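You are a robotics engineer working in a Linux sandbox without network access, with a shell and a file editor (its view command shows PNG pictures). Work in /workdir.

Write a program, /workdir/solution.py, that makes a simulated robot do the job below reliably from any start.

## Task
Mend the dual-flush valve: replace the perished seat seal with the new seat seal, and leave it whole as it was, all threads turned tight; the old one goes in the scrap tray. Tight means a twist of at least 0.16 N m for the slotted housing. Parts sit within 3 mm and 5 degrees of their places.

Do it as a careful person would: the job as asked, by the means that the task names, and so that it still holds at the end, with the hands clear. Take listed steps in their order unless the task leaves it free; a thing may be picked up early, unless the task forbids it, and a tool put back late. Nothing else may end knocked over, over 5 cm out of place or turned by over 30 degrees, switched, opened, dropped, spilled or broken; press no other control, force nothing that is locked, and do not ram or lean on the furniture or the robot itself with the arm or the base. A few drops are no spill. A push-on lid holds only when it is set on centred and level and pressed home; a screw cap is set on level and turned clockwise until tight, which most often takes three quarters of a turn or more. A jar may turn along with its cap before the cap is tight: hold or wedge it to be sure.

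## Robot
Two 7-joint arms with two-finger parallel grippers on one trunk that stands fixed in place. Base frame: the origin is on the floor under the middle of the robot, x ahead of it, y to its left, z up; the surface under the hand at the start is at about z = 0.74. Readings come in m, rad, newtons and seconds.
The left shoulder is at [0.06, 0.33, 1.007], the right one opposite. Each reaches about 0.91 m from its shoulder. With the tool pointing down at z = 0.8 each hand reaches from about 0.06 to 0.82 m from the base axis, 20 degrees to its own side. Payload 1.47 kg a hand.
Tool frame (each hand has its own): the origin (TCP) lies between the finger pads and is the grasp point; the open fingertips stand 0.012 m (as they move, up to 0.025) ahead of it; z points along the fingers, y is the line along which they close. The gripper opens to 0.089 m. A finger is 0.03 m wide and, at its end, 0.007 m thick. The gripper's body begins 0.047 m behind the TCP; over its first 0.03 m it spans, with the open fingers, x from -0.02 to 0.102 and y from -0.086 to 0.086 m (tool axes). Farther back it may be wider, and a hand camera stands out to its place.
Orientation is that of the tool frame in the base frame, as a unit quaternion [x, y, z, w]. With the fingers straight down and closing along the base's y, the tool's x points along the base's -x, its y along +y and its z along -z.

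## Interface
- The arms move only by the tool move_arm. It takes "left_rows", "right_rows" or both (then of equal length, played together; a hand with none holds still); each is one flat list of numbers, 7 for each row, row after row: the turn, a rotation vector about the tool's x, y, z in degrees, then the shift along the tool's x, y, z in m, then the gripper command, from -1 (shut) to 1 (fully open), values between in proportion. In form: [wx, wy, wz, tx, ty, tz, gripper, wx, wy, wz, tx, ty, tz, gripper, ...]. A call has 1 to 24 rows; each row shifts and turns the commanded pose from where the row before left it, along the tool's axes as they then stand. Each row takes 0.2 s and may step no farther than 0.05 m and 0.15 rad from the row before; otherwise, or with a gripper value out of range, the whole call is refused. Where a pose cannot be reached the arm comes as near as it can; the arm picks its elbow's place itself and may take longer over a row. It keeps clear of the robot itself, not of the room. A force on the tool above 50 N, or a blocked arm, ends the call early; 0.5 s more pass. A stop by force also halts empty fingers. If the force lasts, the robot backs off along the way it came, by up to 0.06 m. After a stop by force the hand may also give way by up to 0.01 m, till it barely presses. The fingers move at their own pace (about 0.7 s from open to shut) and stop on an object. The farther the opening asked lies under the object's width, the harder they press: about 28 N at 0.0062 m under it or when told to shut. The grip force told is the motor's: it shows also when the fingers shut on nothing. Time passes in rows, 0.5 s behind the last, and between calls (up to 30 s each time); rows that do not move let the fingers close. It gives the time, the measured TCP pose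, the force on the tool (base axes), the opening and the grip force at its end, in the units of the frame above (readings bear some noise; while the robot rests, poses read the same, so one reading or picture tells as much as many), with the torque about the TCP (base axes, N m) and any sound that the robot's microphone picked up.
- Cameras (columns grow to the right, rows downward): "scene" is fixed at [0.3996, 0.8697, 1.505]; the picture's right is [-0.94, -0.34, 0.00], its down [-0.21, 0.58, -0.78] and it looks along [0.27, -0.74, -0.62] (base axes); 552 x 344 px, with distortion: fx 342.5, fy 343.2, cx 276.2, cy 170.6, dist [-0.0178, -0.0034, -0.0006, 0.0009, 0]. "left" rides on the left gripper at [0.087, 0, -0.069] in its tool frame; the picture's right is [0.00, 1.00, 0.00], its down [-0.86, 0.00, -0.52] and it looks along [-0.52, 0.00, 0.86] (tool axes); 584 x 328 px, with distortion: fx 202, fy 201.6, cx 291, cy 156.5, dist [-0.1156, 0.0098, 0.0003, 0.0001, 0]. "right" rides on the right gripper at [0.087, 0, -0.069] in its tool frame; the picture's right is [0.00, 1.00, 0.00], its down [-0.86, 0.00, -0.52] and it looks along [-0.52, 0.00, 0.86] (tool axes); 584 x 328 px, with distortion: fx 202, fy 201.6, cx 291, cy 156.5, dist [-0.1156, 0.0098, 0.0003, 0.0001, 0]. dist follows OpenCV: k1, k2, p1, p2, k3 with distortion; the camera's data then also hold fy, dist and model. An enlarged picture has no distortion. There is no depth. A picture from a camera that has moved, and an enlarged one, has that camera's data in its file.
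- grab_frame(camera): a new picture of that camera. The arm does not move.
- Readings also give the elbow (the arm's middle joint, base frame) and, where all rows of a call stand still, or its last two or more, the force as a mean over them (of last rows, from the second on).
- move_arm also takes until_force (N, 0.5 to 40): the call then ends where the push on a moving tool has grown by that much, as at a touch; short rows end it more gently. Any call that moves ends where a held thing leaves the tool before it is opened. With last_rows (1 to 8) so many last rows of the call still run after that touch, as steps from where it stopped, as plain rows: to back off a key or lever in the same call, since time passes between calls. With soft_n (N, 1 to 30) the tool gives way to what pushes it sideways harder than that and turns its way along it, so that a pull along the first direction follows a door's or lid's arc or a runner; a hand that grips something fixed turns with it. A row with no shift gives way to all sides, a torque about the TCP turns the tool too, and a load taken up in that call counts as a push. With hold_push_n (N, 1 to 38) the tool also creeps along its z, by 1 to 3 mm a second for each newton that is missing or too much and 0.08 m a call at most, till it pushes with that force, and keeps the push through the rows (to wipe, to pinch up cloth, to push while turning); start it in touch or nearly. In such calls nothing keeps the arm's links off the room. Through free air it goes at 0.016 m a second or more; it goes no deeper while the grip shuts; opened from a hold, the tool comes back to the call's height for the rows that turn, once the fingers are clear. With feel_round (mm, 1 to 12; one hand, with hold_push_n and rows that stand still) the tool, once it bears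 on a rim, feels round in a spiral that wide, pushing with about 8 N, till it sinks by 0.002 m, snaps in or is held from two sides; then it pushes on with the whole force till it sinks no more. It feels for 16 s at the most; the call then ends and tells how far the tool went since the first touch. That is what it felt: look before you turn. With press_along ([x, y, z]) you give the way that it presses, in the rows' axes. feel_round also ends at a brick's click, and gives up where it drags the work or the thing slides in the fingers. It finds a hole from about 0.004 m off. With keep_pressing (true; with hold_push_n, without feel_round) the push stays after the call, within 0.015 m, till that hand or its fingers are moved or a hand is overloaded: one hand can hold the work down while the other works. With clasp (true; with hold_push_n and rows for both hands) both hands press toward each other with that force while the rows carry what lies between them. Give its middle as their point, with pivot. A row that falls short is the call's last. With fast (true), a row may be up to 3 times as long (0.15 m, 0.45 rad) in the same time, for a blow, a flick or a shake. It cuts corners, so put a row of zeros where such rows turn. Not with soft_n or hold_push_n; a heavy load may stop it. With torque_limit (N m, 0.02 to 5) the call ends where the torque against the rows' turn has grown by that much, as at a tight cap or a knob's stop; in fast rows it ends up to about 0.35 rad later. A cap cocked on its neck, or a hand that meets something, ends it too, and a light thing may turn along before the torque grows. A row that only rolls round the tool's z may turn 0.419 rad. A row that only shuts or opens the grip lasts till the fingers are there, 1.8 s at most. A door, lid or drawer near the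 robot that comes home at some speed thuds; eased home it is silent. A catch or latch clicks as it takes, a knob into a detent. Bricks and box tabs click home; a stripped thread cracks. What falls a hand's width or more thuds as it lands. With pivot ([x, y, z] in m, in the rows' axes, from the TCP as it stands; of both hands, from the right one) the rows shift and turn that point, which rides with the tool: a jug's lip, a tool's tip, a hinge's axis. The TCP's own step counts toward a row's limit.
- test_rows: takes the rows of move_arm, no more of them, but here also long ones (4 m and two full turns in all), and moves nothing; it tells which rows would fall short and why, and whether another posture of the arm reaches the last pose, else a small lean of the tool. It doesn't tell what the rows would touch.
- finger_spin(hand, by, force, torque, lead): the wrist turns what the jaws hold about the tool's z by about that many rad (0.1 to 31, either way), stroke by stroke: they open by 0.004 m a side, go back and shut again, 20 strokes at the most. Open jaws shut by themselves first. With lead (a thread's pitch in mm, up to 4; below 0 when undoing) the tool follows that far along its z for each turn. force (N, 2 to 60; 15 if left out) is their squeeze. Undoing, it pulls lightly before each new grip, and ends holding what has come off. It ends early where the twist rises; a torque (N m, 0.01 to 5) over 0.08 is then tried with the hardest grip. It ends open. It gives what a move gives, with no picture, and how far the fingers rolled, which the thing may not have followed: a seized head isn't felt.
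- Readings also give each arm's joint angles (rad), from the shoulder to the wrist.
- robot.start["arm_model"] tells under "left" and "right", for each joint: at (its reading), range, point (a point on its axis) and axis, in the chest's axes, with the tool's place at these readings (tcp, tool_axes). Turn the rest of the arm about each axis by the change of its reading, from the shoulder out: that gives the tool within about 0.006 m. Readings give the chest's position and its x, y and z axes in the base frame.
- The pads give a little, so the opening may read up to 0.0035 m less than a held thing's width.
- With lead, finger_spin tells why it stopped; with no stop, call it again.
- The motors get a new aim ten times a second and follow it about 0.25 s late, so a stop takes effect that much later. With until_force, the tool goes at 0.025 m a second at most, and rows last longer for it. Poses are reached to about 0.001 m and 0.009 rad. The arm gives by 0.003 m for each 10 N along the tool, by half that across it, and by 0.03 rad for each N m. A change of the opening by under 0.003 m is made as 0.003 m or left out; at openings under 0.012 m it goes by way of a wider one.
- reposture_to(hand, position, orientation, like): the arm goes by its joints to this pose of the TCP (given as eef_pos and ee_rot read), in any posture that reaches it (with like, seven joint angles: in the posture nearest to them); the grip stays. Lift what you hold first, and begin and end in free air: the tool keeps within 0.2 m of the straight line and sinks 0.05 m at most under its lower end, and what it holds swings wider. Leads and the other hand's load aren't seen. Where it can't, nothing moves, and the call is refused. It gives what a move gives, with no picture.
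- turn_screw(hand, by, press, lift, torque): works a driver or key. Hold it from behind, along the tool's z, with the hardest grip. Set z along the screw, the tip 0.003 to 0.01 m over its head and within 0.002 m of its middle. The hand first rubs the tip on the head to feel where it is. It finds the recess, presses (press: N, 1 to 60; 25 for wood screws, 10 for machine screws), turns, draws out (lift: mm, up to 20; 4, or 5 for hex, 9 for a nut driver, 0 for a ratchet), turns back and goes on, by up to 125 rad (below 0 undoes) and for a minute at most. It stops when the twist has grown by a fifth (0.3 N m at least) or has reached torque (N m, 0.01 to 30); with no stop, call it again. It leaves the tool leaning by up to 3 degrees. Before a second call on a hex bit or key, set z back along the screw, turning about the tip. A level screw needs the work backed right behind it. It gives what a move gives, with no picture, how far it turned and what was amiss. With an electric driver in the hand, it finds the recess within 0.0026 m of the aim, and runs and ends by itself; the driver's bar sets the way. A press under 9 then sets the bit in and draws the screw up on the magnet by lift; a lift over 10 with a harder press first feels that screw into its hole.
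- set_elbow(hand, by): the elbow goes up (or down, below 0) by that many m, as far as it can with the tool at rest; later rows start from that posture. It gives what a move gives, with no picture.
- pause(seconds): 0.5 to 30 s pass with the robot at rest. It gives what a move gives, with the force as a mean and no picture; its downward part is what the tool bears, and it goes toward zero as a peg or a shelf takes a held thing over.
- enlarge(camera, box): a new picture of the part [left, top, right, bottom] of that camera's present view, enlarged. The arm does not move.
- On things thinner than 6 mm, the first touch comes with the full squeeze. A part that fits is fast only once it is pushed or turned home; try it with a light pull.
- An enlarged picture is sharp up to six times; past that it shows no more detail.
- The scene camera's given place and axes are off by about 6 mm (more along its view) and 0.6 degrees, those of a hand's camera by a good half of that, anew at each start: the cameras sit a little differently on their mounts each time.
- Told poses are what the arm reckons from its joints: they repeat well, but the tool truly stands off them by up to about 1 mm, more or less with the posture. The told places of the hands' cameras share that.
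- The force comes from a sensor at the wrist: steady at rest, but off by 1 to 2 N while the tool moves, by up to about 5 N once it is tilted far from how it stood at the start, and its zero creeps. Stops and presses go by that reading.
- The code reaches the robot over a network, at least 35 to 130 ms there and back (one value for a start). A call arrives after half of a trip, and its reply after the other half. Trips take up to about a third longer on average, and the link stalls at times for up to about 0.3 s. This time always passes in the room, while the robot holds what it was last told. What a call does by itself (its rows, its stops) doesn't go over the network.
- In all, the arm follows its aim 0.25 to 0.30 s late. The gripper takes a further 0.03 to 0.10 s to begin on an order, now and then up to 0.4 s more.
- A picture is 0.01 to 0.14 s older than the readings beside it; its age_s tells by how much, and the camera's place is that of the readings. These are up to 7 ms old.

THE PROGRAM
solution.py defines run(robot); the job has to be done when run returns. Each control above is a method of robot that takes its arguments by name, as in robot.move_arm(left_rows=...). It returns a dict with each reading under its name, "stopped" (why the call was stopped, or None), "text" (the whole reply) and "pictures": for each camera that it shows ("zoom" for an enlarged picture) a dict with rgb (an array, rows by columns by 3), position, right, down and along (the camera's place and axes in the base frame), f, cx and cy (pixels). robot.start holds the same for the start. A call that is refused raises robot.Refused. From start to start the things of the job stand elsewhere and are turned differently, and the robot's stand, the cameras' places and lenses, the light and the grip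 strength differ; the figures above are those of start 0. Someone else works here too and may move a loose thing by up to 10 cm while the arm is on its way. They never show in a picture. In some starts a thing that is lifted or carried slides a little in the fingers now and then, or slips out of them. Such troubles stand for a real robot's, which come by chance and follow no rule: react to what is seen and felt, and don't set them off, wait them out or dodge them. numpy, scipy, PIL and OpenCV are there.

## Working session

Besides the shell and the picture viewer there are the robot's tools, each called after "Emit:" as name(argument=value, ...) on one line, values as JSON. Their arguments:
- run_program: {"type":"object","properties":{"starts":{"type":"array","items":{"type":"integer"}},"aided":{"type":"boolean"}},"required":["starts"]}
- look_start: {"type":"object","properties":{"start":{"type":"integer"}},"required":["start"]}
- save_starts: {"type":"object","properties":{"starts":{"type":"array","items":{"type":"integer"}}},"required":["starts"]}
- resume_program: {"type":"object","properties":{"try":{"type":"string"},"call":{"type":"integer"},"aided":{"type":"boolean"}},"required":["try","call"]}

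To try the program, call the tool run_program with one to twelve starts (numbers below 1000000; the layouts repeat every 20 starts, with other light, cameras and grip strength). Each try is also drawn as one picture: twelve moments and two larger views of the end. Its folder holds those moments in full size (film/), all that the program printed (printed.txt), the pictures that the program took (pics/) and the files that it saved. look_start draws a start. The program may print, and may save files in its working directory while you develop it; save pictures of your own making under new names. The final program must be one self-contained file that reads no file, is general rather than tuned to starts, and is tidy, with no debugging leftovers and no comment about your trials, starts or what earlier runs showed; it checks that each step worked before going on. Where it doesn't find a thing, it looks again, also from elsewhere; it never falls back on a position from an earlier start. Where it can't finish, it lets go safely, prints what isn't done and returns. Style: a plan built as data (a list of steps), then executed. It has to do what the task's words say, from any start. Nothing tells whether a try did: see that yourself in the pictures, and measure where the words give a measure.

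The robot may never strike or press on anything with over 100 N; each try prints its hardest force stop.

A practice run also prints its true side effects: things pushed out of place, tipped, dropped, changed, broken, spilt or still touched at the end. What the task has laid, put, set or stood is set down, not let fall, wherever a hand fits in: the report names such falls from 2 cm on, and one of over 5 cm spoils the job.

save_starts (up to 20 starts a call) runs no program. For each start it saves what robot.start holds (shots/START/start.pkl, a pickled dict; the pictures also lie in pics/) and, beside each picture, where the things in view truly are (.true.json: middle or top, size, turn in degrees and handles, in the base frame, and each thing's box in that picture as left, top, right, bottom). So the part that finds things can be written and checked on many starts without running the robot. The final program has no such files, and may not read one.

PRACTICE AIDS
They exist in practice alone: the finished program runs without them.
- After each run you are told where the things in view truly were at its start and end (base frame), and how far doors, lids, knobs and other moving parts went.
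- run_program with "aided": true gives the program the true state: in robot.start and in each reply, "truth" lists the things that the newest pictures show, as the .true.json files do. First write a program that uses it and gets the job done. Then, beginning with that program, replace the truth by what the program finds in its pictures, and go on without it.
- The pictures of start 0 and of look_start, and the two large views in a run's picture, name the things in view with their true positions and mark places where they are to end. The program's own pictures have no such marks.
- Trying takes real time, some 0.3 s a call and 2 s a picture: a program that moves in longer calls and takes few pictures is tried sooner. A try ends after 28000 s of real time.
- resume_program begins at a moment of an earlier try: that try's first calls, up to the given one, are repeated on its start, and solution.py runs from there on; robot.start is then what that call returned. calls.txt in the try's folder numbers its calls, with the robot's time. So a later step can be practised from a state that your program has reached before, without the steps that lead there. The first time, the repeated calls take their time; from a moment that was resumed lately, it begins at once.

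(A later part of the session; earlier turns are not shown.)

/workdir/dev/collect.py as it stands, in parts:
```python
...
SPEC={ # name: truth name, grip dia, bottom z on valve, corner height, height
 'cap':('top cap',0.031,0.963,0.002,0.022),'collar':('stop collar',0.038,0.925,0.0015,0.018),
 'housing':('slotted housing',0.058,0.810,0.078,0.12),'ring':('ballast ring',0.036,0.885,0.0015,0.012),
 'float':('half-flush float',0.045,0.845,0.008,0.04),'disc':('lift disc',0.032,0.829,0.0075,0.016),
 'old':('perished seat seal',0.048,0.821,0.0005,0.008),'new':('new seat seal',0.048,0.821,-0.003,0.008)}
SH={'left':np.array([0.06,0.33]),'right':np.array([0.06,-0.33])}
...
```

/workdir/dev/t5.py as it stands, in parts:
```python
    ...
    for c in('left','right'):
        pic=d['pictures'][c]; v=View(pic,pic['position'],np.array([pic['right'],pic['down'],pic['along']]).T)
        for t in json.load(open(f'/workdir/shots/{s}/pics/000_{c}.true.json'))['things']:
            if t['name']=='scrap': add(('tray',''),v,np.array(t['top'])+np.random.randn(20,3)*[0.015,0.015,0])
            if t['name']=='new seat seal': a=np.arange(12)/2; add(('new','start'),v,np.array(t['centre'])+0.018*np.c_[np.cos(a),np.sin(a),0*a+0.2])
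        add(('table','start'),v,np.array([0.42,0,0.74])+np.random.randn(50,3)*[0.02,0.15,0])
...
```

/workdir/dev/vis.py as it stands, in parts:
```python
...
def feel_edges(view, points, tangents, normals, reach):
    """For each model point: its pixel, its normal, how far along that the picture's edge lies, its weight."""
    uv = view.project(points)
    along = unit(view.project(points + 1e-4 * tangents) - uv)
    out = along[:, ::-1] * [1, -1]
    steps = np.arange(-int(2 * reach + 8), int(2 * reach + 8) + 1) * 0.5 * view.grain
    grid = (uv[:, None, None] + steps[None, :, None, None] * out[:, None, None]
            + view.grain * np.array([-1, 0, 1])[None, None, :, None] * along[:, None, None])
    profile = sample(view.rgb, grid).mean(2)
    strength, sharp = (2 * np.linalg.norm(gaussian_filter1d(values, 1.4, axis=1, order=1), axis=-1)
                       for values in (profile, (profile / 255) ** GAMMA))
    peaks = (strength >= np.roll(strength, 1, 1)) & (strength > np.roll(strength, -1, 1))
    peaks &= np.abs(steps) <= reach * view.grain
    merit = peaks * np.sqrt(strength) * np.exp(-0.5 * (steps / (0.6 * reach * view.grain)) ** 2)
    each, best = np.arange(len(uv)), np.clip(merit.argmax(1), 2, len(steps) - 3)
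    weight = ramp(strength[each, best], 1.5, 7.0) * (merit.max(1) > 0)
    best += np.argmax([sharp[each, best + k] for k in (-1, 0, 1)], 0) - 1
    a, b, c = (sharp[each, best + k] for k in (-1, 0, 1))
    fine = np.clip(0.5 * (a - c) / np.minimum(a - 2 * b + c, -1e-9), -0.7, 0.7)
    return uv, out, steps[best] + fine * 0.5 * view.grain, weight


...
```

```bash
cd /workdir; cat > dev/p1.py <<'E'
"""Mend a dual-flush valve: strip it, swap its seat seal and build it up again.

Every loose part is a ring or a cup on the valve's upright tube. The hand carries each one leaning
forward and pinched near the fingers' lowest corner, so that the gripper's body passes the tube
and its camera sees the part side on. Parts are found by colour and then measured by laying their
outlines on the edges of the picture. Only the housing's thread is worked from above.
"""
import math
from dataclasses import dataclass, field

import cv2
import numpy as np
from scipy.ndimage import gaussian_filter1d
from scipy.spatial.transform import Rotation

# ---------------------------------------------------------------- geometry

UP = np.array([0.0, 0.0, 1.0])
FINGERS_DOWN = np.diag([-1.0, 1.0, -1.0])


def unit(v):
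    return v / np.maximum(np.linalg.norm(v, axis=-1, keepdims=True), 1e-12)


def spin(rotvec):
    return Rotation.from_rotvec(rotvec).as_matrix()


def ramp(x, zero, one):
    return np.clip((x - zero) / (one - zero), 0.0, 1.0)


def apart(a, b):
    """The distance between places, heights left aside."""
    return np.linalg.norm((np.asarray(a) - b)[..., :2], axis=-1)


def at_height(point, z):
    return np.array([point[0], point[1], z])


def tool_axes(yaw, lean):
    """The fingers point down, leaning forward by lean towards the heading yaw (degrees)."""
    return spin(UP * math.radians(yaw)) @ spin([0, -math.radians(lean), 0]) @ FINGERS_DOWN


def level_axes(axes):
    """Ahead, sideways and up, for a tool whose fingers close level."""
    side = unit(axes[:, 1] * [1, 1, 0])
    return np.column_stack([np.cross(side, UP), side, UP])


def lattice(*spans):
    """All combinations of the (first, last, step) spans, one to a row."""
    ticks = [np.arange(first, last + step / 2, step) for first, last, step in spans]
    return np.stack(np.meshgrid(*ticks, indexing="ij"), -1).reshape(-1, len(spans))


@dataclass
class Fix:
    """Where a thing is: its origin, its axes, and the share of its edges that a picture bears out."""
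    base: np.ndarray
    axes: np.ndarray = field(default_factory=lambda: np.eye(3))
    quality: float = 0.0

    @property
    def axis(self):
        return self.axes[:, 2]

    @property
    def tilt(self):
        return math.degrees(math.acos(np.clip(self.axis[2], -1, 1)))


@dataclass(frozen=True)
class Shape:
    """Coaxial drums (radius, bottom, top, rounding below, rounding above), maybe with a bore on top.

    A rounding of None marks an end that runs on into something else and so has no edge."""
    drums: tuple
    bore: float = 0.0

    @property
    def radius(self):
        return max(drum[0] for drum in self.drums)

    @property
    def height(self):
        return max(drum[2] for drum in self.drums)

    def edges(self, base, axes, eye, count=14):
        """Points on the outline seen from eye, their tangents, their outward sides, which are in sight."""
        axis, base = axes[:, 2], np.asarray(base, float)[..., None, :]
        height = np.sum((eye - base) * axis, -1, keepdims=True)
        across = eye - base - height * axis
        span = np.maximum(np.linalg.norm(across, axis=-1, keepdims=True), 1e-9)
        near, side = across / span, np.cross(axis, across / span)
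        steps = ((np.arange(count) + 0.5) / count)[:, None]
        found = []

        def radial(angle):
            return np.cos(angle) * near + np.sin(angle) * side

        def add(points, tangents, outward, swell=0.0):
            normals = unit(np.cross(tangents, points - eye))
            normals *= np.where(np.sum(normals * outward, -1, keepdims=True) < 0, -1, 1)
            found.append((points + swell * normals, tangents + 0 * points, normals))

        for radius, low, high, soft_low, soft_high in self.drums:
            limb = np.arccos(np.minimum(radius / span, 1.0))
            for level, soft, sign in ((low, soft_low, -1), (high, soft_high, 1)):
                if soft is not None:
                    facing = (height - level) * sign > 0
                    out = radial(np.where(facing, limb + steps * 2 * (np.pi - limb), (2 * steps - 1) * limb))
                    add(base + (radius - soft) * out + (level - sign * soft) * axis,
                        np.cross(axis, out), out + sign * axis, soft)
            if high - low > 0.002:
                levels = np.linspace(low + (soft_low or 0), high - (soft_high or 0),
                                     2 + min(count, int((high - low) * count / 0.04)))
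                for out in (radial(limb), radial(-limb)):
                    add(base + radius * out + (levels[1:, None] + levels[:-1, None]) / 2 * axis, axis, out)
        if self.bore:
            out = radial(steps * 2 * np.pi)
            add(base + self.bore * out + self.height * axis, np.cross(axis, out), -out)
        points, tangents, normals = (np.concatenate(group, -2) for group in zip(*found))
        return points, tangents, normals, ~self.hides(points + 0.0005 * normals - base, axis, eye - base)

    def hides(self, points, axis, eye):
        """Which of the points one of the drums hides from eye."""
        hidden = np.zeros(points.shape[:-1], bool)
        if len(self.drums) == 1:
            return hidden
        rays = eye - points
        rise, level = rays @ axis + 1e-12, points @ axis
        flat_points, flat_rays = points - level[..., None] * axis, rays - rise[..., None] * axis
        closest = -np.sum(flat_points * flat_rays, -1) / np.sum(flat_rays ** 2, -1)
        for radius, low, high, soft_low, soft_high in self.drums:
            soft = 0.3 * max(soft_low or 0, soft_high or 0)
            ends = (np.array([low + soft, high - soft]) - level[..., None]) / rise[..., None]
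            enter, leave = np.maximum(ends.min(-1), 0), ends.max(-1)
            within = flat_points + np.clip(closest, enter, leave)[..., None] * flat_rays
            hidden |= (leave > enter) & (np.linalg.norm(within, axis=-1) < radius - soft)
        return hidden


class OpenFingers:
    """The straight edges of the wide open fingers as their own camera sees them, in the tool's axes."""
    # Each edge of the finger on the +y side: its two ends and its outward side, in mm.
    LINES = np.array([[[14.5, 52.6, 9.0], [14.5, 52.6, -3.5], [0, 1, 0]],
                      [[14.5, 53.4, -7.0], [14.5, 53.4, -16.0], [0, 1, 0]],
                      [[14.5, 47.2, 10.7], [14.5, 50.7, 10.7], [0, 0, 1]],
                      [[10.0, 44.75, 10.8], [-10.0, 44.75, 10.8], [0, -1, 0]],
                      [[-14.5, 44.4, 6.0], [-14.5, 44.4, -22.0], [0, -1, 0]]]) / 1000

    def edges(self, base, axes, eye, count=10):
        lines = np.concatenate([self.LINES, self.LINES * [1, -1, 1]]) @ axes.T
        first, last, outward = np.repeat(lines, count, 0).transpose(1, 0, 2)
        steps = np.tile(np.linspace(0, 1, count), len(lines))[:, None]
        points = np.asarray(base)[..., None, :] + first + steps * (last - first)
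        normals = unit(np.cross(last - first, points - eye))
        normals *= np.where(np.sum(normals * outward, -1, keepdims=True) < 0, -1, 1)
        return points, unit(last - first) + 0 * points, normals, np.ones(points.shape[:-1], bool)


# ---------------------------------------------------------------- pictures

GAMMA = 2.2
# Each colour: its hue's middle and half width (degrees), its least and most saturation.
COLOURS = {"blue": (217, 20, 0.40, 2.0), "yellow": (48, 14, 0.45, 2.0), "green": (132, 25, 0.34, 2.0),
           "red": (2, 11, 0.42, 2.0), "orange": (16, 9, 0.45, 2.0), "brown": (32, 22, 0.22, 0.66)}


def sample(image, uv):
    """The image's values at an array of pixel places."""
    flat = uv.reshape(-1, 2).astype(np.float32)
    padded = np.resize(flat, (len(flat) // 1024 + 1, 1024, 2))
    values = cv2.remap(image, padded, None, cv2.INTER_LINEAR, borderMode=cv2.BORDER_REPLICATE)
    return values.reshape(-1, *image.shape[2:])[:len(flat)].reshape(*uv.shape[:-1], *image.shape[2:])


class View:
    """A picture, with the place and the axes (right, down, along) of its camera."""

    def __init__(self, picture, eye=None, axes=None):
        self.rgb = picture["rgb"].astype(np.float32)
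        self.eye = np.array(picture["position"]) if eye is None else eye
        self.axes = np.column_stack([picture[k] for k in ("right", "down", "along")]) if axes is None else axes
        self.focal = np.array([picture["f"], picture.get("fy", picture["f"])])
        self.middle = np.array([picture["cx"], picture["cy"]])
        self.lens = picture.get("dist", np.zeros(5))
        self.size = np.array(self.rgb.shape[1::-1])
        self.grain = max(1.0, picture["f"] / 260)  # pixels to the finest step worth looking at
        self.smooth = cv2.GaussianBlur(self.rgb, (0, 0), 0.6 * self.grain)

    def project(self, points):
        local = (np.asarray(points) - self.eye) @ self.axes
        x, y = np.moveaxis(local[..., :2] / np.maximum(local[..., 2:], 1e-3), -1, 0)
        k1, k2, p1, p2, k3 = self.lens
        r2 = np.minimum(x * x + y * y, 6.0)
        k = 1 + r2 * (k1 + r2 * (k2 + r2 * k3))
        bent = [x * k + 2 * p1 * x * y + p2 * (r2 + 2 * x * x), y * k + 2 * p2 * x * y + p1 * (r2 + 2 * y * y)]
        return np.stack(bent, -1) * self.focal + self.middle

    def shows(self, uv, margin=2):
        return np.all((uv >= margin) & (uv <= self.size - 1 - margin), axis=-1)

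    def tint(self, colour):
        """How well each pixel suits a colour, from 0 to 1."""
        hue, saturation, value = np.moveaxis(cv2.cvtColor(self.smooth / 255, cv2.COLOR_RGB2HSV), -1, 0)
        if colour == "black":
            return ramp(value, 0.26, 0.16)
        if colour in ("grey", "table"):
            red, green, blue = np.moveaxis(np.log(self.smooth + 3), -1, 0)
            greenness = green - (red + blue) / 2
            bare = (greenness > 0.1) & (saturation < 0.33) & (value > 0.18)
            usual = float(np.median(greenness[bare])) if bare.mean() > 0.05 else 0.16
            likeness = (ramp(greenness, usual - 0.035, usual - 0.085) * ramp(greenness, -0.12, -0.06)
                        if colour == "grey" else ramp(np.abs(greenness - usual), 0.09, 0.06))
            return likeness * ramp(saturation, 0.38, 0.3) * ramp(value, 0.12, 0.2)
        middle, width, least, most = COLOURS[colour]
        return (ramp(np.abs((hue - middle + 180) % 360 - 180), width + 3, width - 3) * ramp(value, 0.02, 0.06)
                * ramp(saturation, least - 0.08, least + 0.08) * ramp(saturation, most + 0.05, most - 0.05))


def match(view, shape, colour, bases, axes=np.eye(3), slack=0.002):
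    """The one of the bases at which the shape stands out best, by colour or else by plain contrast."""
    image = view.tint(colour) if colour else view.smooth
    if colour and len(bases) > 3000:
        radius, _, top = shape.drums[0][:3]
        spots = view.project(bases + axes @ [radius - 0.003, 0, top - 0.0005])
        liking = sample(image, spots) * view.shows(spots)
        bases = bases[np.argsort(-liking)[:int(np.clip(np.sum(liking > 0.3), 1, 12000))]]
    scores = []
    for some in np.array_split(bases, len(bases) // 1500 + 1):
        points, _, normals, seen = shape.edges(some, axes, view.eye, 8)
        inner, outer = view.project(points - slack * normals), view.project(points + slack * normals)
        step = sample(image, inner) - sample(image, outer)
        step = step if colour else ramp(np.linalg.norm(step, axis=-1), 6, 45)
        counted = seen & view.shows(outer)
        scores.append(np.sum(step * counted, -1) / np.maximum(counted.sum(-1), 0.7 * seen.sum(-1)))
    scores = np.concatenate(scores)
    close = (scores > scores.max() - 0.03) & (np.linalg.norm(bases - bases[scores.argmax()], axis=1) < 4 * slack)
    return Fix(bases[close].mean(0), axes, float(scores.max()))


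def feel_edges(view, points, tangents, reach):
    """For each model point: its pixel, its normal, how far along that the picture's edge lies, its weight."""
    uv = view.project(points)
    along = unit(view.project(points + 1e-4 * tangents) - uv)
    out = along[:, ::-1] * [1, -1]
    steps = np.arange(-int(2 * reach + 8), int(2 * reach + 8) + 1) * 0.5
    grid = steps[None, :, None, None] * out[:, None, None] + np.array([[-1], [0], [1]]) * along[:, None, None]
    profile = sample(view.rgb, uv[:, None, None] + view.grain * grid).mean(2)
    # An edge is chosen as the eye would see it, but placed in linear light, where blur doesn't shift it.
    strength, sharp = (2 * np.linalg.norm(gaussian_filter1d(values, 1.4, axis=1, order=1), axis=-1)
                       for values in (profile, (profile / 255) ** GAMMA))
    peaks = (strength >= np.roll(strength, 1, 1)) & (strength > np.roll(strength, -1, 1)) & (np.abs(steps) <= reach)
    merit = peaks * np.sqrt(strength) * np.exp(-0.5 * (steps / (0.6 * reach)) ** 2)
    each, best = np.arange(len(uv)), np.clip(merit.argmax(1), 2, len(steps) - 3)
    weight = ramp(strength[each, best], 1.5, 6.0) * (merit.max(1) > 0)
    best += np.argmax([sharp[each, best + k] for k in (-1, 0, 1)], 0) - 1
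    before, peak, after = (sharp[each, best + k] for k in (-1, 0, 1))
    fine = np.clip(0.5 * (before - after) / np.minimum(before - 2 * peak + after, -1e-9), -0.7, 0.7)
    return uv, out, steps[best] + 0.5 * fine, weight


def fit(view, shape, guess, shifts, turns=(0, 0, 0), prior=None):
    """Shift and turn a shape until its edges lie on those of the picture.

    shifts (m) and turns (degrees) tell how far it may lie from the prior, along the prior's axes."""
    prior = prior or guess
    spread = np.maximum(np.r_[shifts, np.radians(turns)], 1e-7)
    frame, base, axes, quality = prior.axes, guess.base, guess.axes, 0.0
    for reach in (4, 3, 2.5, 2, 1.5, 1.5):
        points, tangents, _, seen = shape.edges(base, axes, view.eye)
        seen &= view.shows(view.project(points), 3 * view.grain)
        if seen.sum() < 10:
            return Fix(base, axes)
        points = points[seen]
        uv, out, miss, weight = feel_edges(view, points, tangents[seen], reach)
        moves = list(frame.T) + [np.cross(turn, points - base) for turn in frame.T]
        slope = np.stack([np.sum((view.project(points + 1e-5 * move) - uv) * out, -1) for move in moves], -1)
        slope *= spread / (1e-5 * view.grain)
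        turned = Rotation.from_matrix(axes @ frame.T).as_rotvec()
        off, step = np.r_[(base - prior.base) @ frame, turned @ frame] / spread, np.zeros(6)
        for width in np.array([0.7, 0.45, 0.3, 0.25]) * reach:
            trust = weight / (1 + ((miss - slope @ step) / width) ** 2) ** 2
            step = np.linalg.solve(slope.T @ (slope * trust[:, None]) + np.eye(6), slope.T @ (trust * miss) - off)
        quality = float(np.mean(weight * (np.abs(miss - slope @ step) < 0.8)))
        base, axes = base + frame @ (step * spread)[:3], spin(frame @ (step * spread)[3:]) @ axes
    return Fix(base, axes, quality)


# ---------------------------------------------------------------- the valve's parts

@dataclass(frozen=True)
class Part:
    name: str
    colour: str
    shape: Shape
    seat: float            # the height of its bottom on the valve, from the tube's top
    width: float           # where it is pinched
    pinch: float           # the height of the fingers' lowest corner over its bottom
    squeeze: float = 0.0   # the opening asked for to hold it; rubber is held lightly

    @property
    def opening(self):
        return 2 * self.shape.radius + 0.018


def drum(radius, height, rounding=0.0005):
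    return Shape(((radius, 0.0, height, 0.0005, rounding),))


CAP = Part("top cap", "blue", drum(0.0155, 0.022, 0.003), -0.016, 0.031, 0.002)
COLLAR = Part("stop collar", "yellow", drum(0.019, 0.018), -0.054, 0.038, 0.0015)
HOUSING = Part("slotted housing", "grey", drum(0.0293, 0.12, 0.008), -0.169, 0.058, 0.078)
RING = Part("ballast ring", "grey", drum(0.018, 0.012), -0.094, 0.036, 0.0015)
FLOAT = Part("half-flush float", "green", drum(0.0225, 0.04), -0.134, 0.045, 0.008)
DISC = Part("lift disc", "red", Shape(((0.023, 0.0, 0.006, 0.0005, 0.0005), (0.016, 0.006, 0.016, None, 0.0005))),
            -0.150, 0.032, 0.0075)
OLD_SEAL = Part("perished seat seal", "brown", drum(0.024, 0.008), -0.158, 0.048, -0.002, 0.0445)
NEW_SEAL = Part("new seat seal", "orange", drum(0.024, 0.008), -0.158, 0.048, -0.003, 0.0445)

TUBE = Shape(((0.011, -0.03, 0.0, None, 0.0005),))
VALVE_HEAD = Shape(((0.0155, -0.016, 0.006, 0.0005, 0.003), (0.011, -0.036, -0.016, None, None),
                    (0.019, -0.054, -0.036, 0.0005, 0.0005)))
RING_FACE = Shape(((0.018, 0.0115, 0.012, 0.0, 0.0),), bore=0.0125)  # its sides only mirror the table
TRAY = drum(0.07, 0.035, 0.003)

TABLE = 0.74
TUBE_HEIGHT = 0.239     # of its top over the table
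PEDESTAL = 0.016        # of the new seal's bottom over the table
THREAD_PITCH = 0.0025
THREAD_TURN = 735       # degrees from tight to free
TIGHT = 0.27            # N m
E
cat > dev/off.py <<'E'
import sys,pickle,json; sys.path.insert(0,'/workdir/dev')
from p1 import *
from PIL import Image
PARTS={'cap':CAP,'collar':COLLAR,'housing':HOUSING,'ring':RING,'float':FLOAT,'disc':DISC,'old':OLD_SEAL,'new':NEW_SEAL}
def load(r): return pickle.load(open(f'/workdir/runs/{r}/log.pkl','rb'))
def draw(view,items,scale=1,gamma=0.7,text=''):
    im=(255*np.clip(view.rgb/255.,0,1)**gamma).astype(np.uint8); im=cv2.resize(im,None,fx=scale,fy=scale,interpolation=cv2.INTER_CUBIC)
    for sh,f in items:
        P,T,N,seen=sh.edges(f.base,f.axes,view.eye)
        for (u,v),s in zip((view.project(P)+0.5)*scale-0.5,seen):
            if s and abs(u)<5000 and abs(v)<5000: cv2.circle(im,(int(u*16),int(v*16)),18,(255,0,255),-1,cv2.LINE_AA,4)
    cv2.putText(im,text,(5,18),0,0.5,(255,255,0),1,cv2.LINE_AA)
    return im
def sheet(ims,cols,out):
    H=max(i.shape[0] for i in ims); W=max(i.shape[1] for i in ims)
    ims=[np.pad(i,((0,H-i.shape[0]),(0,W-i.shape[1]),(0,0))) for i in ims]
    while len(ims)%cols: ims.append(np.zeros_like(ims[0]))
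    Image.fromarray(np.vstack([np.hstack(ims[i:i+cols]) for i in range(0,len(ims),cols)])).save(out)
def calib(pic,p,R):
    t=View(pic); eye,axes=R.T@(t.eye-p),R.T@t.axes; v=View(pic,eye,axes)
    sh=lattice((-0.009,0.009,0.0015),(-0.009,0.009,0.0015),(-0.012,0.012,0.003))@axes.T
    g=match(v,OpenFingers(),None,sh,slack=0.0012)
    f=fit(v,OpenFingers(),g,[0.005]*3,[0.35]*3,Fix(np.zeros(3)))
    return f.axes.T@(eye-f.base),f.axes.T@axes,g,f,v,eye,axes
E
cat > dev/t6.py <<'E'
from off import *
import time
ims=[]
for s in range(20):
    d=pickle.load(open(f'/workdir/shots/{s}/start.pkl','rb')); T={}; line=f'{s:2d}'
    for c in('left','right','scene'):
        for t in json.load(open(f'/workdir/shots/{s}/pics/000_{c}.true.json'))['things']: T[t['name']]=t
    for c in('left','right'):
        pic=d['pictures'][c]; p=np.array(d[c+'_eef_pos']); R=Rotation.from_quat(d[c+'_ee_rot']).as_matrix()
        t0=time.time(); e,A,g,f,v,e0,A0=calib(pic,p,R)
        line+=f' |{c[0]} {g.quality:.2f} {f.quality:.2f} {np.round(A0.T@(e-e0)*1e3,1)}'
        v=View(pic,p+R@e,R@A)
        G=lattice((0.35,0.9,0.004),(-0.75,0.75,0.004),(0,0,1))
        for sh,col,z,name in((CAP.shape,'blue',0.963,'top cap'),(COLLAR.shape,'yellow',0.925,'stop collar'),(NEW_SEAL.shape,'orange',0.756,'new seat seal'),(TRAY,'red',0.74,'scrap')):
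            m=match(v,sh,col,G+z*UP,slack=0.004 if name!='scrap' else 0.02); t=T[name]; err=apart(m.base,np.array(t.get('centre',t.get('top'))))
            line+=f' {m.quality:.2f}/{err*1e3:.0f}'
    print(line,round(time.time()-t0,1))
E
python3 dev/t6.py
```

```text
 0 |l 1.00 0.90 [3.5 4.3 3.1] 0.95/4 0.24/24 0.82/6 1.00/7 |r 1.00 0.98 [1.  1.7 4.1] 0.37/394 0.39/894 0.85/1 1.00/2 0.2
 1 |l 1.00 1.00 [-0.8 -0.   2.4] 0.43/563 0.19/152 0.90/3 1.00/6 |r 1.00 1.00 [ 0.8 -0.4  0.2] 0.99/10 0.23/32 0.98/10 1.00/3 0.1
 2 |l 1.00 0.97 [-3.2  0.4 -2.5] 0.81/7 0.25/696 0.74/7 0.95/12 |r 1.00 0.99 [2.5 0.4 0.3] 0.71/4 0.25/763 0.76/7 1.00/3 0.2
 3 |l 1.00 0.91 [-2.   0.7 -5.3] 0.39/581 0.29/17 0.81/3 1.00/4 |r 1.00 0.90 [ 1.9 -0.6 -4.6] 0.97/2 0.23/701 0.82/6 1.00/4 0.1
 4 |l 1.00 1.00 [ 1.9  1.4 -0.6] 0.66/2 0.26/28 0.84/4 0.98/8 |r 1.00 1.00 [-2.4 -0.2  6. ] 0.84/6 0.27/22 0.94/4 0.91/11 0.1
 5 |l 1.00 0.90 [ 2.3 -0.4  0.9] 0.81/8 0.20/29 0.93/5 0.99/12 |r 1.00 1.00 [-1.3  4.6 -1.1] 0.37/436 0.09/28 0.90/4 1.00/8 0.1
 6 |l 1.00 0.89 [ 2.6 -0.6  4.2] 0.45/22 0.44/1024 0.83/7 1.00/9 |r 1.00 0.98 [ 1.6 -3.9  4.8] 0.41/405 0.73/4 0.89/5 1.00/6 0.1
 7 |l 1.00 0.88 [ 4.   2.5 -8.6] 1.00/2 0.25/711 0.80/2 1.00/2 |r 1.00 0.99 [1.5 3.8 9.3] 0.47/391 0.29/526 0.95/2 1.00/2 0.1
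 8 |l 1.00 0.99 [ 2.1 -2.2  6.1] 0.39/574 0.23/15 0.88/3 1.00/4 |r 1.00 1.00 [ 2.   0.8 -1.1] 0.83/8 0.27/625 0.86/12 1.00/8 0.1
 9 |l 1.00 0.76 [-1.9 -3.7 -2.6] 0.39/544 0.28/699 0.83/4 1.00/6 |r 1.00 0.98 [-0.6  2.2 -2.8] 0.83/4 0.27/23 0.81/4 1.00/7 0.1
10 |l 1.00 0.97 [ 0.4 -0.4 -0.5] 0.41/571 0.23/938 0.93/6 0.89/12 |r 1.00 0.87 [ 3.9 -1.1 -2.4] 0.80/3 0.20/26 0.91/5 0.96/6 0.1
11 |l 1.00 0.99 [-2.6  4.1  3.1] 0.82/4 0.24/21 0.88/1 0.98/4 |r 1.00 0.99 [ 2.   0.5 -1.6] 0.55/438 0.27/16 0.92/5 0.93/10 0.1
12 |l 1.00 1.00 [1.5 0.9 6.4] 0.84/4 0.50/717 0.58/4 0.67/32 |r 0.99 0.99 [3.8 2.1 7.5] 0.35/377 0.30/815 0.87/1 0.94/11 0.1
13 |l 1.00 0.98 [-0.7  0.8  7.7] 0.81/8 0.30/883 0.83/3 0.80/24 |r 1.00 0.98 [-0.3 -0.6  0.9] 0.45/480 0.19/662 0.93/13 0.97/10 0.1
14 |l 1.00 0.99 [ 0.6  0.7 -2.5] 0.40/565 0.15/105 0.89/3 0.95/4 |r 1.00 0.90 [ 1.1 -1.1 -8. ] 0.44/4 0.23/20 0.90/1 0.96/4 0.1
15 |l 1.00 0.83 [-0.3 -2.3 -5.4] 0.37/586 0.19/805 0.79/3 1.00/10 |r 1.00 0.99 [1.3 1.5 1. ] 0.52/6 0.25/20 0.78/3 0.97/4 0.1
16 |l 1.00 0.90 [ 5.2  1.7 -4.7] 0.42/568 0.24/11 0.91/3 0.97/6 |r 1.00 0.92 [ 2.8 -2.   1.6] 0.83/4 0.23/806 0.81/1 0.93/8 0.1
17 |l 1.00 0.90 [ 4.4 -0.7  3.3] 0.97/7 0.20/20 0.89/6 0.93/2 |r 1.00 0.98 [1.1 0.6 1.6] 0.98/2 0.21/25 0.98/2 0.97/5 0.1
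18 |l 1.00 1.00 [-1.5  1.3  1.3] 1.00/2 0.38/11 0.98/1 1.00/2 |r 1.00 1.00 [1.4 0.6 0.7] 0.51/411 0.27/9 0.90/1 1.00/1 0.1
19 |l 1.00 0.98 [-0.5  1.9  4.4] 0.44/573 0.12/72 0.96/4 1.00/12 |r 1.00 1.00 [1.7 2.1 2.2] 0.90/4 0.20/26 0.93/4 0.96/8 0.2
```

```bash
cd /workdir; cat > dev/t7.py <<'E'
from off import *
for r in ('014_start13','014_start6'):
    L=load(r); l=[l for l in L if l['tag']=='fingers'][0]; e,A,g,f,v,e0,A0=calib(l['pic'],*l['pose'])
    print(r,np.round(A0.T@(e-e0)*1e3,2),np.degrees(Rotation.from_matrix(A0.T@A).as_rotvec()).round(2),f.quality)
    V=np.array([*L[0]['known']['top cap']['centre'][:2],0.979]); ims=[]
    for l in L:
        p,R=l['pose']; v=View(l['pic'],p+R@e,R@A); F=level_axes(R); k,_,n=l['tag'].partition('_')
        mm=lambda d:np.round(F.T@d*1e3,1).tolist()
        if l['tag'] in('valve','before_cap'):
            g=match(v,CAP.shape,'blue',V+CAP.seat*UP+lattice(*[(-0.01,0.01,0.002)]*3),F); g.base=g.base-CAP.seat*UP
            f=fit(v,VALVE_HEAD,g,[0.005]*3); print(l['tag'],mm(g.base-V),mm(f.base-V),round(g.quality,2),round(f.quality,2))
        if n not in PARTS: continue
        P=PARTS[n]
        if P.name not in l['truth']: continue
        B=np.array(l['truth'][P.name]['centre'])-P.shape.height/2*UP; s=''
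        if k in('off','over','put'):
            col=P.colour if P.colour!='grey' else None
            g=match(v,P.shape,col,B+lattice((-0.004,0.004,0.002),(0,0,1),(-0.012,0.008,0.001))@F.T,F,0.0012)
            f=fit(v,P.shape,g,[0.003,0.002,0.004],prior=Fix(B,F)); f2=fit(v,P.shape,g,[0.003,0.002,0.004],[0.5,6,0],prior=Fix(B,F))
            s=f'{mm(g.base-B)} {g.quality:.2f} fit {mm(f.base-B)} {f.quality:.2f} tilt {mm(f2.base-B)} {np.degrees(F.T@f2.axis)[:2].round(1)} {f2.quality:.2f}'
            if k!='put':
                g=match(v,TUBE,None,V+lattice((0,0,1),(-0.003,0.003,0.001),(-0.003,0.003,0.001))@F.T,F,0.001)
                t=fit(v,TUBE,g,[0.003]*3); s+=f' tube {mm(t.base-V)} {g.quality:.2f} {t.quality:.2f}'
        if k in('near','hover','parked'):
            sh=RING_FACE if n=='ring' else P.shape; w=0.008 if k=='near' else 0.13
            g=match(v,sh,P.colour,B+lattice((-w,w,0.002),(-w,w,0.002),(0,0,1))@F.T,F,0.002)
            f=fit(v,P.shape,g,[0.005,0.005,0.002]); f2=fit(v,P.shape,g,[0.01]*3); f3=fit(v,Shape(sh.drums),g,[0.005,0.005,0.002])
            s=f'{mm(g.base-B)} {g.quality:.2f} fit {mm(f.base-B)} {f.quality:.2f} free {mm(f2.base-B)} {f2.quality:.2f}'+(f' face {mm(f3.base-B)} {f3.quality:.2f}' if n=='ring' else '')
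        if k in('fitted','before'):
            col=P.colour if P.colour!='grey' else None
            g=match(v,P.shape,col,B+lattice((0,0,1),(-0.002,0.002,0.001),(-0.004,0.012,0.001))@F.T,F,0.0015); f=fit(v,P.shape,g,[0.001,0.002,0.004],[3,3,0])
            s=f'{mm(g.base-B)} {g.quality:.2f} fit {mm(f.base-B)} {f.quality:.2f} tilt {f.tilt:.1f}'
        if s: print(l['tag'].ljust(14),s)
E
python3 dev/t7.py | sed 's/, / /g'
```

```text
014_start13 [-0.7   0.81  7.75] [-0.11  0.03  0.2 ] 0.949999988079071
valve [1.0 -1.9 -1.2] [-0.4 -1.5 0.5] 1.0 0.95
before_cap [4.2 -1.5 -0.0] [0.4 -1.1 0.7] 1.0 0.96
before_cap     [0.0 -1.0 0.5] 0.99 fit [0.1 -1.1 0.8] 0.98 tilt 0.5
off_cap        [2.0 -0.0 0.5] 0.71 fit [-0.5 -0.7 1.3] 0.60 tilt [-0.5 -0.7 1.3] [-0.4 -0.1] 0.60 tube [-0.4 -1.3 0.4] 1.00 1.00
put_cap        [1.0 0.0 0.5] 0.82 fit [-0.3 -1.5 1.0] 0.86 tilt [1.0 -0.5 1.0] [-1.2 -0.1] 0.59
parked_cap     [-0.7 -1.3 -0.0] 1.00 fit [-0.4 -1.4 -0.1] 0.89 free [-0.3 -1.5 -0.2] 0.89
before_collar  [0.0 -1.0 1.5] 0.96 fit [0.2 -1.2 1.1] 0.88 tilt 0.1
off_collar     [4.0 -0.0 0.0] 0.73 fit [0.1 -0.8 1.0] 0.64 tilt [-0.1 -1.9 1.1] [-0.1 -0.1] 0.89 tube [-0.2 -1.5 0.7] 1.00 0.97
put_collar     [3.3 -0.0 1.3] 0.82 fit [2.6 -0.7 1.2] 0.76 tilt [0.4 -1.0 1.4] [1.1 0. ] 0.85
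parked_collar  [1.3 -0.7 -0.0] 0.98 fit [1.1 -1.0 -0.5] 0.86 free [1.3 -1.0 -0.7] 0.86
before_housing [0.0 0.0 -4.0] 0.76 fit [0.1 -0.5 -4.7] 0.75 tilt 0.8
off_housing    [4.0 -0.0 -8.0] 0.56 fit [3.8 -0.9 -7.9] 0.30 tilt [3.8 -0.9 -7.9] [-0.3  0.2] 0.40 tube [-0.4 -1.2 -1.0] 0.27 0.37
put_housing    [4.0 -0.0 4.5] 0.68 fit [1.1 -1.0 3.6] 0.61 tilt [3.2 -0.5 4.6] [1.3 0.4] 0.55
parked_housing [0.0 -2.0 0.0] 0.79 fit [0.3 -1.5 0.1] 0.97 free [0.3 -1.5 0.1] 0.97
before_ring    [-0.0 -0.5 0.0] 0.95 fit [-0.1 -1.2 -0.8] 0.84 tilt 0.3
off_ring       [4.0 -0.0 0.0] 0.90 fit [-0.3 -0.8 1.0] 0.72 tilt [-0.4 -0.8 1.0] [0.1 0. ] 0.72 tube [-0.4 -1.3 0.5] 1.00 0.97
put_ring       [3.0 0.0 -2.0] 0.93 fit [3.2 0.1 -1.2] 0.58 tilt [1.7 0.3 -1.3] [ 1.9 -0. ] 0.71
parked_ring    [-2.0 0.0 0.0] 0.94 fit [-1.0 -0.5 -0.6] 0.84 free [-0.1 -0.5 -1.7] 0.84 face [-1.0 -0.2 -0.7] 0.82
before_float   [-0.0 -1.0 -0.5] 0.79 fit [0.1 -0.8 -1.2] 0.95 tilt 1.4
off_float      [-3.3 0.0 0.3] 0.48 fit [-1.2 -0.6 -0.4] 0.25 tilt [-1.8 -0.6 -0.7] [ 1.5 -0. ] 0.31 tube [-0.4 -1.5 -1.2] 1.00 1.00
put_float      [1.0 0.0 -1.0] 0.71 fit [-0.5 -0.3 -0.1] 0.67 tilt [-0.5 -0.3 -0.0] [-0.1 -0.2] 0.68
parked_float   [-1.3 -0.7 -0.0] 0.96 fit [-0.5 -0.9 -0.8] 0.69 free [-0.3 -0.9 -1.2] 0.69
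before_disc    [-0.0 -1.0 -2.0] 0.84 fit [-0.1 -1.1 -1.4] 0.86 tilt 1.0
off_disc       [1.5 0.0 -2.0] 0.36 fit [-1.6 -1.5 -1.2] 0.35 tilt [-0.4 -1.3 -1.4] [-0.7  0. ] 0.36 tube [-1.0 -2.9 -2.0] 1.00 1.00
put_disc       [3.0 0.0 0.0] 0.71 fit [1.2 -0.2 0.8] 0.92 tilt [1.0 -0.2 0.8] [ 0.4 -0.1] 0.90
parked_disc    [0.0 0.0 0.0] 0.79 fit [-1.3 -0.6 -0.1] 0.83 free [-1.3 -0.6 -0.2] 0.83
before_old     [-0.0 -1.3 -1.3] 0.85 fit [-0.1 -1.5 -1.1] 0.90 tilt 0.1
off_old        [3.0 0.0 -2.0] 0.22 fit [-0.1 0.5 -0.8] 0.15 tilt [-0.6 2.4 -0.6] [1.3 0. ] 0.31 tube [-0.4 -1.1 -2.1] 0.81 0.76
put_old        [-0.0 0.0 0.0] 0.15 fit [0.1 0.4 -0.7] 0.18 tilt [-0.0 0.0 -0.8] [-0.2 -0. ] 0.18
parked_old     [-2.0 -2.0 0.0] 0.91 fit [-2.2 -1.8 -0.7] 0.74 free [-0.5 -2.0 -3.0] 0.88
hover_new      [-3.0 -4.0 0.0] 1.00 fit [-0.9 -2.6 -1.3] 0.82 free [2.1 -0.1 -4.1] 0.82
near_new       [-1.6 -2.4 0.0] 1.00 fit [-0.1 -0.9 -0.9] 0.79 free [-0.1 -0.8 -1.0] 0.82
over_new       [-2.3 0.0 -10.2] 0.00 fit [-2.3 0.0 -10.2] 0.00 tilt [-2.3 0.0 -10.2] [0. 0.] 0.00 tube [-0.6 -0.2 -0.9] 1.00 0.94
014_start6 [ 1.83 -4.42  4.45] [-0.   -0.   -0.04] 0.9900000095367432
valve [7.3 0.4 -4.0] [0.3 0.6 -0.4] 1.0 0.97
before_cap [6.0 0.1 0.0] [1.2 0.8 0.1] 1.0 0.96
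before_cap     [-0.0 1.0 0.0] 0.95 fit [0.1 0.7 0.1] 1.00 tilt 0.6
off_cap        [-1.5 0.0 0.8] 0.79 fit [-1.3 0.3 0.8] 0.83 tilt [-1.3 0.3 0.8] [-0.2 -0. ] 0.83 tube [0.1 0.3 -0.0] 1.00 0.94
put_cap        [1.0 -0.0 0.0] 0.78 fit [-0.4 0.2 0.2] 0.89 tilt [-0.4 0.2 0.2] [0. 0.] 0.89
parked_cap     [-2.0 0.0 0.0] 1.00 fit [-2.0 0.0 -0.3] 0.95 free [-1.7 0.0 -0.6] 0.95
before_collar  [-0.0 1.0 0.5] 0.94 fit [0.3 0.5 0.0] 0.95 tilt 0.4
off_collar     [0.0 0.0 1.0] 0.95 fit [0.1 -0.2 0.8] 0.86 tilt [0.1 -0.2 0.7] [0.3 0. ] 0.86 tube [0.1 0.1 0.0] 1.00 0.92
put_collar     [1.0 0.0 1.0] 0.86 fit [-0.5 0.6 1.0] 0.81 tilt [-0.5 0.6 1.0] [0.1 0.1] 0.81
parked_collar  [-1.0 0.0 0.0] 1.00 fit [-0.2 -0.4 -1.1] 0.81 free [0.8 -0.3 -2.2] 0.83
before_housing [-0.0 -0.5 0.0] 0.80 fit [-0.6 -0.5 0.4] 0.75 tilt 1.4
off_housing    [-1.0 -0.0 -1.0] 0.81 fit [-1.4 -0.4 -0.2] 0.56 tilt [-2.8 -0.9 0.9] [2.3 0. ] 0.80 tube [-0.2 -0.1 -0.6] 0.32 0.38
put_housing    [-1.2 -0.0 0.8] 0.87 fit [-1.5 -0.2 1.2] 0.74 tilt [-1.9 -0.1 1.4] [ 1. -0.] 0.78
parked_housing [0.0 0.0 0.0] 0.85 fit [0.4 -0.9 -0.3] 0.97 free [0.6 -0.9 -0.5] 0.94
before_ring    [-0.0 -2.0 -0.5] 0.92 fit [-0.0 -2.6 -0.7] 0.79 tilt 1.0
off_ring       [2.4 -0.0 0.4] 0.96 fit [1.2 -0.3 0.7] 0.64 tilt [0.7 -0.3 0.7] [0.4 0. ] 0.67 tube [0.2 0.3 0.1] 1.00 0.92
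put_ring       [1.0 -0.0 0.0] 0.86 fit [1.2 -0.4 -0.3] 0.81 tilt [0.6 -0.4 -0.2] [ 0.4 -0. ] 0.84
parked_ring    [-3.0 0.0 0.0] 0.89 fit [-2.0 0.4 -0.1] 0.47 free [0.6 0.6 -3.6] 0.61 face [-2.1 1.3 -0.2] 0.64
before_float   [-0.0 0.3 0.5] 0.68 fit [0.5 0.6 0.0] 0.95 tilt 1.5
off_float      [4.0 -0.0 0.5] 0.69 fit [0.1 0.4 0.7] 0.62 tilt [0.0 0.4 1.0] [-0.9  0. ] 0.61 tube [0.1 0.3 0.0] 1.00 0.97
put_float      [2.0 0.0 0.2] 0.55 fit [-0.0 -0.6 0.7] 0.65 tilt [-0.1 -0.6 0.7] [ 0.2 -0. ] 0.65
parked_float   [-1.0 0.0 0.0] 0.99 fit [-1.1 -0.3 -0.6] 0.83 free [-0.7 -0.3 -1.0] 0.84
before_disc    [0.0 0.0 -0.5] 0.83 fit [0.1 0.0 -0.5] 0.90 tilt 1.7
off_disc       [3.0 -0.0 -1.0] 0.72 fit [-0.2 -0.3 0.5] 0.85 tilt [-0.2 -0.3 -0.4] [ 2.6 -0. ] 0.69 tube [0.1 0.3 -0.2] 1.00 0.94
put_disc       [4.0 0.0 -2.0] 0.63 fit [-0.0 -0.4 -0.1] 0.86 tilt [0.1 -0.3 -0.7] [ 1.7 -0. ] 0.77
parked_disc    [-1.0 0.0 0.0] 0.78 fit [-1.7 0.1 -0.4] 0.78 free [-1.5 0.1 -0.6] 0.78
before_old     [-0.0 1.0 0.0] 0.96 fit [-0.0 0.6 0.3] 0.90 tilt 0.3
off_old        [4.0 -0.0 -1.0] 0.29 fit [0.7 -0.9 0.5] 0.28 tilt [-0.9 -1.4 1.1] [1.1 0. ] 0.39 tube [0.2 0.3 -0.4] 0.94 0.89
put_old        [2.8 0.0 -6.0] 0.04 fit [-1.1 -0.6 -3.2] 0.07 tilt [-0.9 -0.4 -4.6] [ 3.4 -0. ] 0.11
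parked_old     [0.0 0.0 0.0] 0.95 fit [-1.7 0.2 -0.5] 0.79 free [0.2 0.5 -2.8] 0.79
hover_new      [-2.0 0.0 0.0] 0.98 fit [-0.0 -0.5 -1.7] 0.88 free [1.5 -0.6 -3.0] 0.94
near_new       [1.0 -0.0 0.0] 1.00 fit [0.7 -0.4 0.2] 1.00 free [0.6 -0.3 0.3] 1.00
over_new       [4.0 -0.0 0.0] 0.85 fit [2.0 0.5 0.2] 0.61 tilt [0.5 0.9 0.4] [0.6 0.1] 0.64 tube [0.3 0.2 -0.0] 1.00 0.92
fitted_new     [0.0 -0.5 0.0] 0.90 fit [0.1 -0.1 0.3] 0.83 tilt 0.5
hover_disc     [-2.0 0.0 0.0] 0.80 fit [-1.6 -0.1 -0.3] 0.87 free [-1.4 -0.1 -0.5] 0.89
near_disc      [2.0 0.0 0.0] 0.92 fit [-0.3 0.2 0.1] 0.92 free [-0.3 0.2 0.1] 0.92
over_disc      [2.7 0.0 -0.7] 0.71 fit [0.4 0.1 0.2] 0.88 tilt [0.1 0.1 0.3] [0.3 0. ] 0.92 tube [0.0 -0.0 -0.1] 1.00 0.92
fitted_disc    [0.0 0.0 -1.0] 0.81 fit [0.2 -0.1 -0.3] 0.82 tilt 0.8
hover_float    [-1.0 0.0 0.0] 0.99 fit [-0.5 -0.4 -1.0] 0.95 free [-0.2 -0.5 -1.3] 0.97
near_float     [-1.0 0.0 0.0] 0.85 fit [-0.1 -0.6 -0.1] 0.83 free [-0.1 -0.6 -0.2] 0.83
over_float     [4.0 0.0 -1.0] 0.76 fit [0.4 0.1 0.3] 0.67 tilt [0.4 0.1 0.4] [-0.3  0.1] 0.67 tube [0.1 0.3 0.0] 1.00 0.93
fitted_float   [0.0 0.0 0.5] 0.73 fit [0.3 0.1 0.1] 0.90 tilt 1.3
hover_ring     [-3.0 0.0 0.0] 0.90 fit [-1.4 -0.2 -0.3] 0.60 free [2.4 0.4 -5.0] 0.66 face [-1.6 1.0 -0.0] 0.54
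near_ring      [-2.0 0.0 0.0] 1.00 fit [-1.6 -0.1 0.4] 0.67 free [-2.5 0.4 1.0] 0.72 face [0.3 0.3 -0.6] 0.92
hover_ring     [-4.0 0.0 0.0] 0.91 fit [-1.9 0.2 -0.0] 0.44 free [1.0 0.2 -3.7] 0.68 face [-2.4 -0.4 -0.0] 0.54
near_ring      [-2.0 -0.0 0.0] 1.00 fit [-2.0 -0.2 0.7] 0.59 free [-2.6 -0.3 1.2] 0.57 face [0.3 0.2 -0.6] 0.91
hover_ring     [-4.0 0.0 0.0] 0.90 fit [-1.9 -0.3 0.1] 0.58 free [1.2 -0.1 -4.0] 0.68 face [-2.2 -0.3 0.1] 0.54
near_ring      [-2.0 -0.0 0.0] 1.00 fit [-2.2 0.6 1.0] 0.64 free [-2.4 0.7 1.2] 0.64 face [0.3 0.3 -0.4] 0.90
```

```bash
cd /workdir; cat > dev/t8.py <<'E'
from off import *
ims=[]
for r in ('014_start13','014_start6'):
    L=load(r); l=[l for l in L if l['tag']=='fingers'][0]; e,A,g,f,v,e0,A0=calib(l['pic'],*l['pose'])
    for l in L:
        p,R=l['pose']; v=View(l['pic'],p+R@e,R@A); F=level_axes(R); k,_,n=l['tag'].partition('_')
        mm=lambda d:np.round(F.T@d*1e3,1).tolist()
        if n not in PARTS or n=='old' or k not in('off','over','put'): continue
        P=PARTS[n]
        if P.name not in l['truth']: continue
        B=np.array(l['truth'][P.name]['centre'])-P.shape.height/2*UP; B-=R[:,1]*((B-p)@R[:,1])
        if np.linalg.norm(B-p)>0.2: continue
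        col=P.colour if P.colour!='grey' else None
        g=match(v,P.shape,col,B+lattice((0,0,1),(0,0,1),(-0.012,0.008,0.0005))@F.T,F,0.0012)
        f=fit(v,P.shape,g,[0.003,0.0005,0.004],prior=Fix(B,F)); f2=fit(v,P.shape,g,[0.003,0.0005,0.004],[0.5,6,0],prior=Fix(B,F))
        print(l['tag'].ljust(14),f'{mm(g.base-B)} {g.quality:.2f} fit {mm(f.base-B)} {f.quality:.2f} tilt {mm(f2.base-B)} {np.degrees(F.T@f2.axis)[:2].round(1)} {f2.quality:.2f}')
        if f.quality<0.62: ims.append(draw(v,[(P.shape,f)],text=l['tag']))
sheet(ims[:9],3,'/tmp/a.png')
E
python3 dev/t8.py | sed 's/, / /g'
```

```text
off_cap        [0.0 0.0 1.0] 0.85 fit [-0.8 -0.0 1.2] 0.87 tilt [-0.8 0.0 1.3] [-0.4 -0.1] 0.87
put_cap        [0.0 0.0 0.8] 0.86 fit [-0.3 -0.1 1.0] 0.88 tilt [-0.4 -0.0 1.0] [-0.2 -0.1] 0.84
off_collar     [0.0 0.0 0.8] 0.92 fit [-0.3 0.0 1.1] 0.87 tilt [-0.3 0.0 1.1] [ 0.  -0.1] 0.87
put_collar     [0.0 0.0 1.8] 0.89 fit [0.4 0.0 1.7] 0.77 tilt [0.4 0.0 1.4] [1.1 0. ] 0.83
off_housing    [0.0 0.0 -0.2] 0.69 fit [0.1 -0.2 -1.4] 0.52 tilt [-0.4 -0.2 -1.1] [1.1 0.1] 0.51
put_housing    [0.0 0.0 2.0] 0.91 fit [-0.6 -0.3 1.4] 0.56 tilt [-2.6 -0.1 3.1] [2.1 0.2] 0.70
off_ring       [0.0 0.0 0.5] 0.97 fit [0.0 0.0 1.0] 0.90 tilt [-0.0 0.0 1.0] [ 0. -0.] 0.90
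put_ring       [0.0 0.0 -1.2] 0.90 fit [-0.2 -0.0 -0.4] 0.91 tilt [-1.1 -0.0 -0.9] [2.7 0. ] 0.71
off_float      [0.0 0.0 -0.5] 0.47 fit [-0.6 0.1 -0.3] 0.65 tilt [-0.5 0.1 -0.2] [-0.3 -0.1] 0.66
put_float      [0.0 0.0 -0.3] 0.70 fit [-0.5 0.0 -0.1] 0.67 tilt [-0.5 0.0 -0.0] [-0.1 -0.2] 0.68
off_disc       [0.0 0.0 -2.2] 0.74 fit [-1.4 -0.0 -1.3] 0.92 tilt [-1.5 -0.0 -1.3] [0.1 0. ] 0.92
put_disc       [0.0 0.0 0.8] 0.65 fit [1.2 -0.0 0.8] 0.92 tilt [1.0 -0.0 0.8] [ 0.4 -0.1] 0.90
off_cap        [0.0 0.0 0.5] 0.83 fit [-1.3 -0.1 0.8] 0.83 tilt [-1.3 -0.1 0.8] [-0.2 -0. ] 0.83
put_cap        [0.0 0.0 0.3] 0.87 fit [-0.4 -0.1 0.2] 0.89 tilt [-0.4 -0.1 0.2] [0. 0.] 0.89
off_collar     [0.0 0.0 1.0] 0.94 fit [0.1 -0.1 0.8] 0.86 tilt [0.1 -0.1 0.7] [0.3 0. ] 0.86
put_collar     [0.0 0.0 1.2] 0.93 fit [-0.5 -0.1 1.0] 0.81 tilt [-0.5 -0.1 1.0] [0.2 0. ] 0.81
off_housing    [0.0 0.0 -1.0] 0.84 fit [0.0 -0.1 -1.9] 0.54 tilt [-0.8 -0.2 -1.7] [ 1.7 -0.2] 0.71
put_housing    [-0.0 0.0 0.5] 0.88 fit [-1.5 -0.2 1.2] 0.72 tilt [-1.9 -0.2 1.4] [ 1.  -0.1] 0.78
off_ring       [0.0 0.0 0.5] 0.97 fit [1.1 -0.1 0.7] 0.80 tilt [0.3 -0.1 0.8] [ 0.4 -0. ] 0.78
put_ring       [0.0 0.0 0.0] 0.85 fit [1.2 -0.2 -0.3] 0.84 tilt [0.5 -0.1 -0.2] [ 0.4 -0.1] 0.79
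off_float      [0.0 0.0 1.2] 0.49 fit [0.0 -0.2 0.7] 0.62 tilt [-0.0 -0.2 1.0] [-0.9 -0. ] 0.61
put_float      [0.0 0.0 0.3] 0.53 fit [-0.1 -0.2 0.7] 0.65 tilt [-0.1 -0.2 0.7] [ 0.2 -0. ] 0.65
off_disc       [0.0 0.0 -0.2] 0.63 fit [-0.2 -0.0 0.5] 0.85 tilt [-0.5 -0.0 0.5] [0.3 0. ] 0.85
put_disc       [0.0 0.0 -2.5] 0.45 fit [0.4 0.0 -2.1] 0.48 tilt [0.2 0.0 -2.1] [ 1.3 -0. ] 0.48
over_new       [0.0 0.0 0.5] 0.79 fit [3.9 0.3 -0.0] 0.62 tilt [3.5 0.3 0.1] [0.1 0.2] 0.62
over_disc      [0.0 0.0 0.3] 0.66 fit [0.4 -0.1 0.2] 0.88 tilt [0.1 -0.1 0.3] [0.3 0. ] 0.92
over_float     [0.0 0.0 1.2] 0.51 fit [0.4 -0.2 0.3] 0.67 tilt [0.4 -0.2 0.4] [-0.3  0. ] 0.67
```

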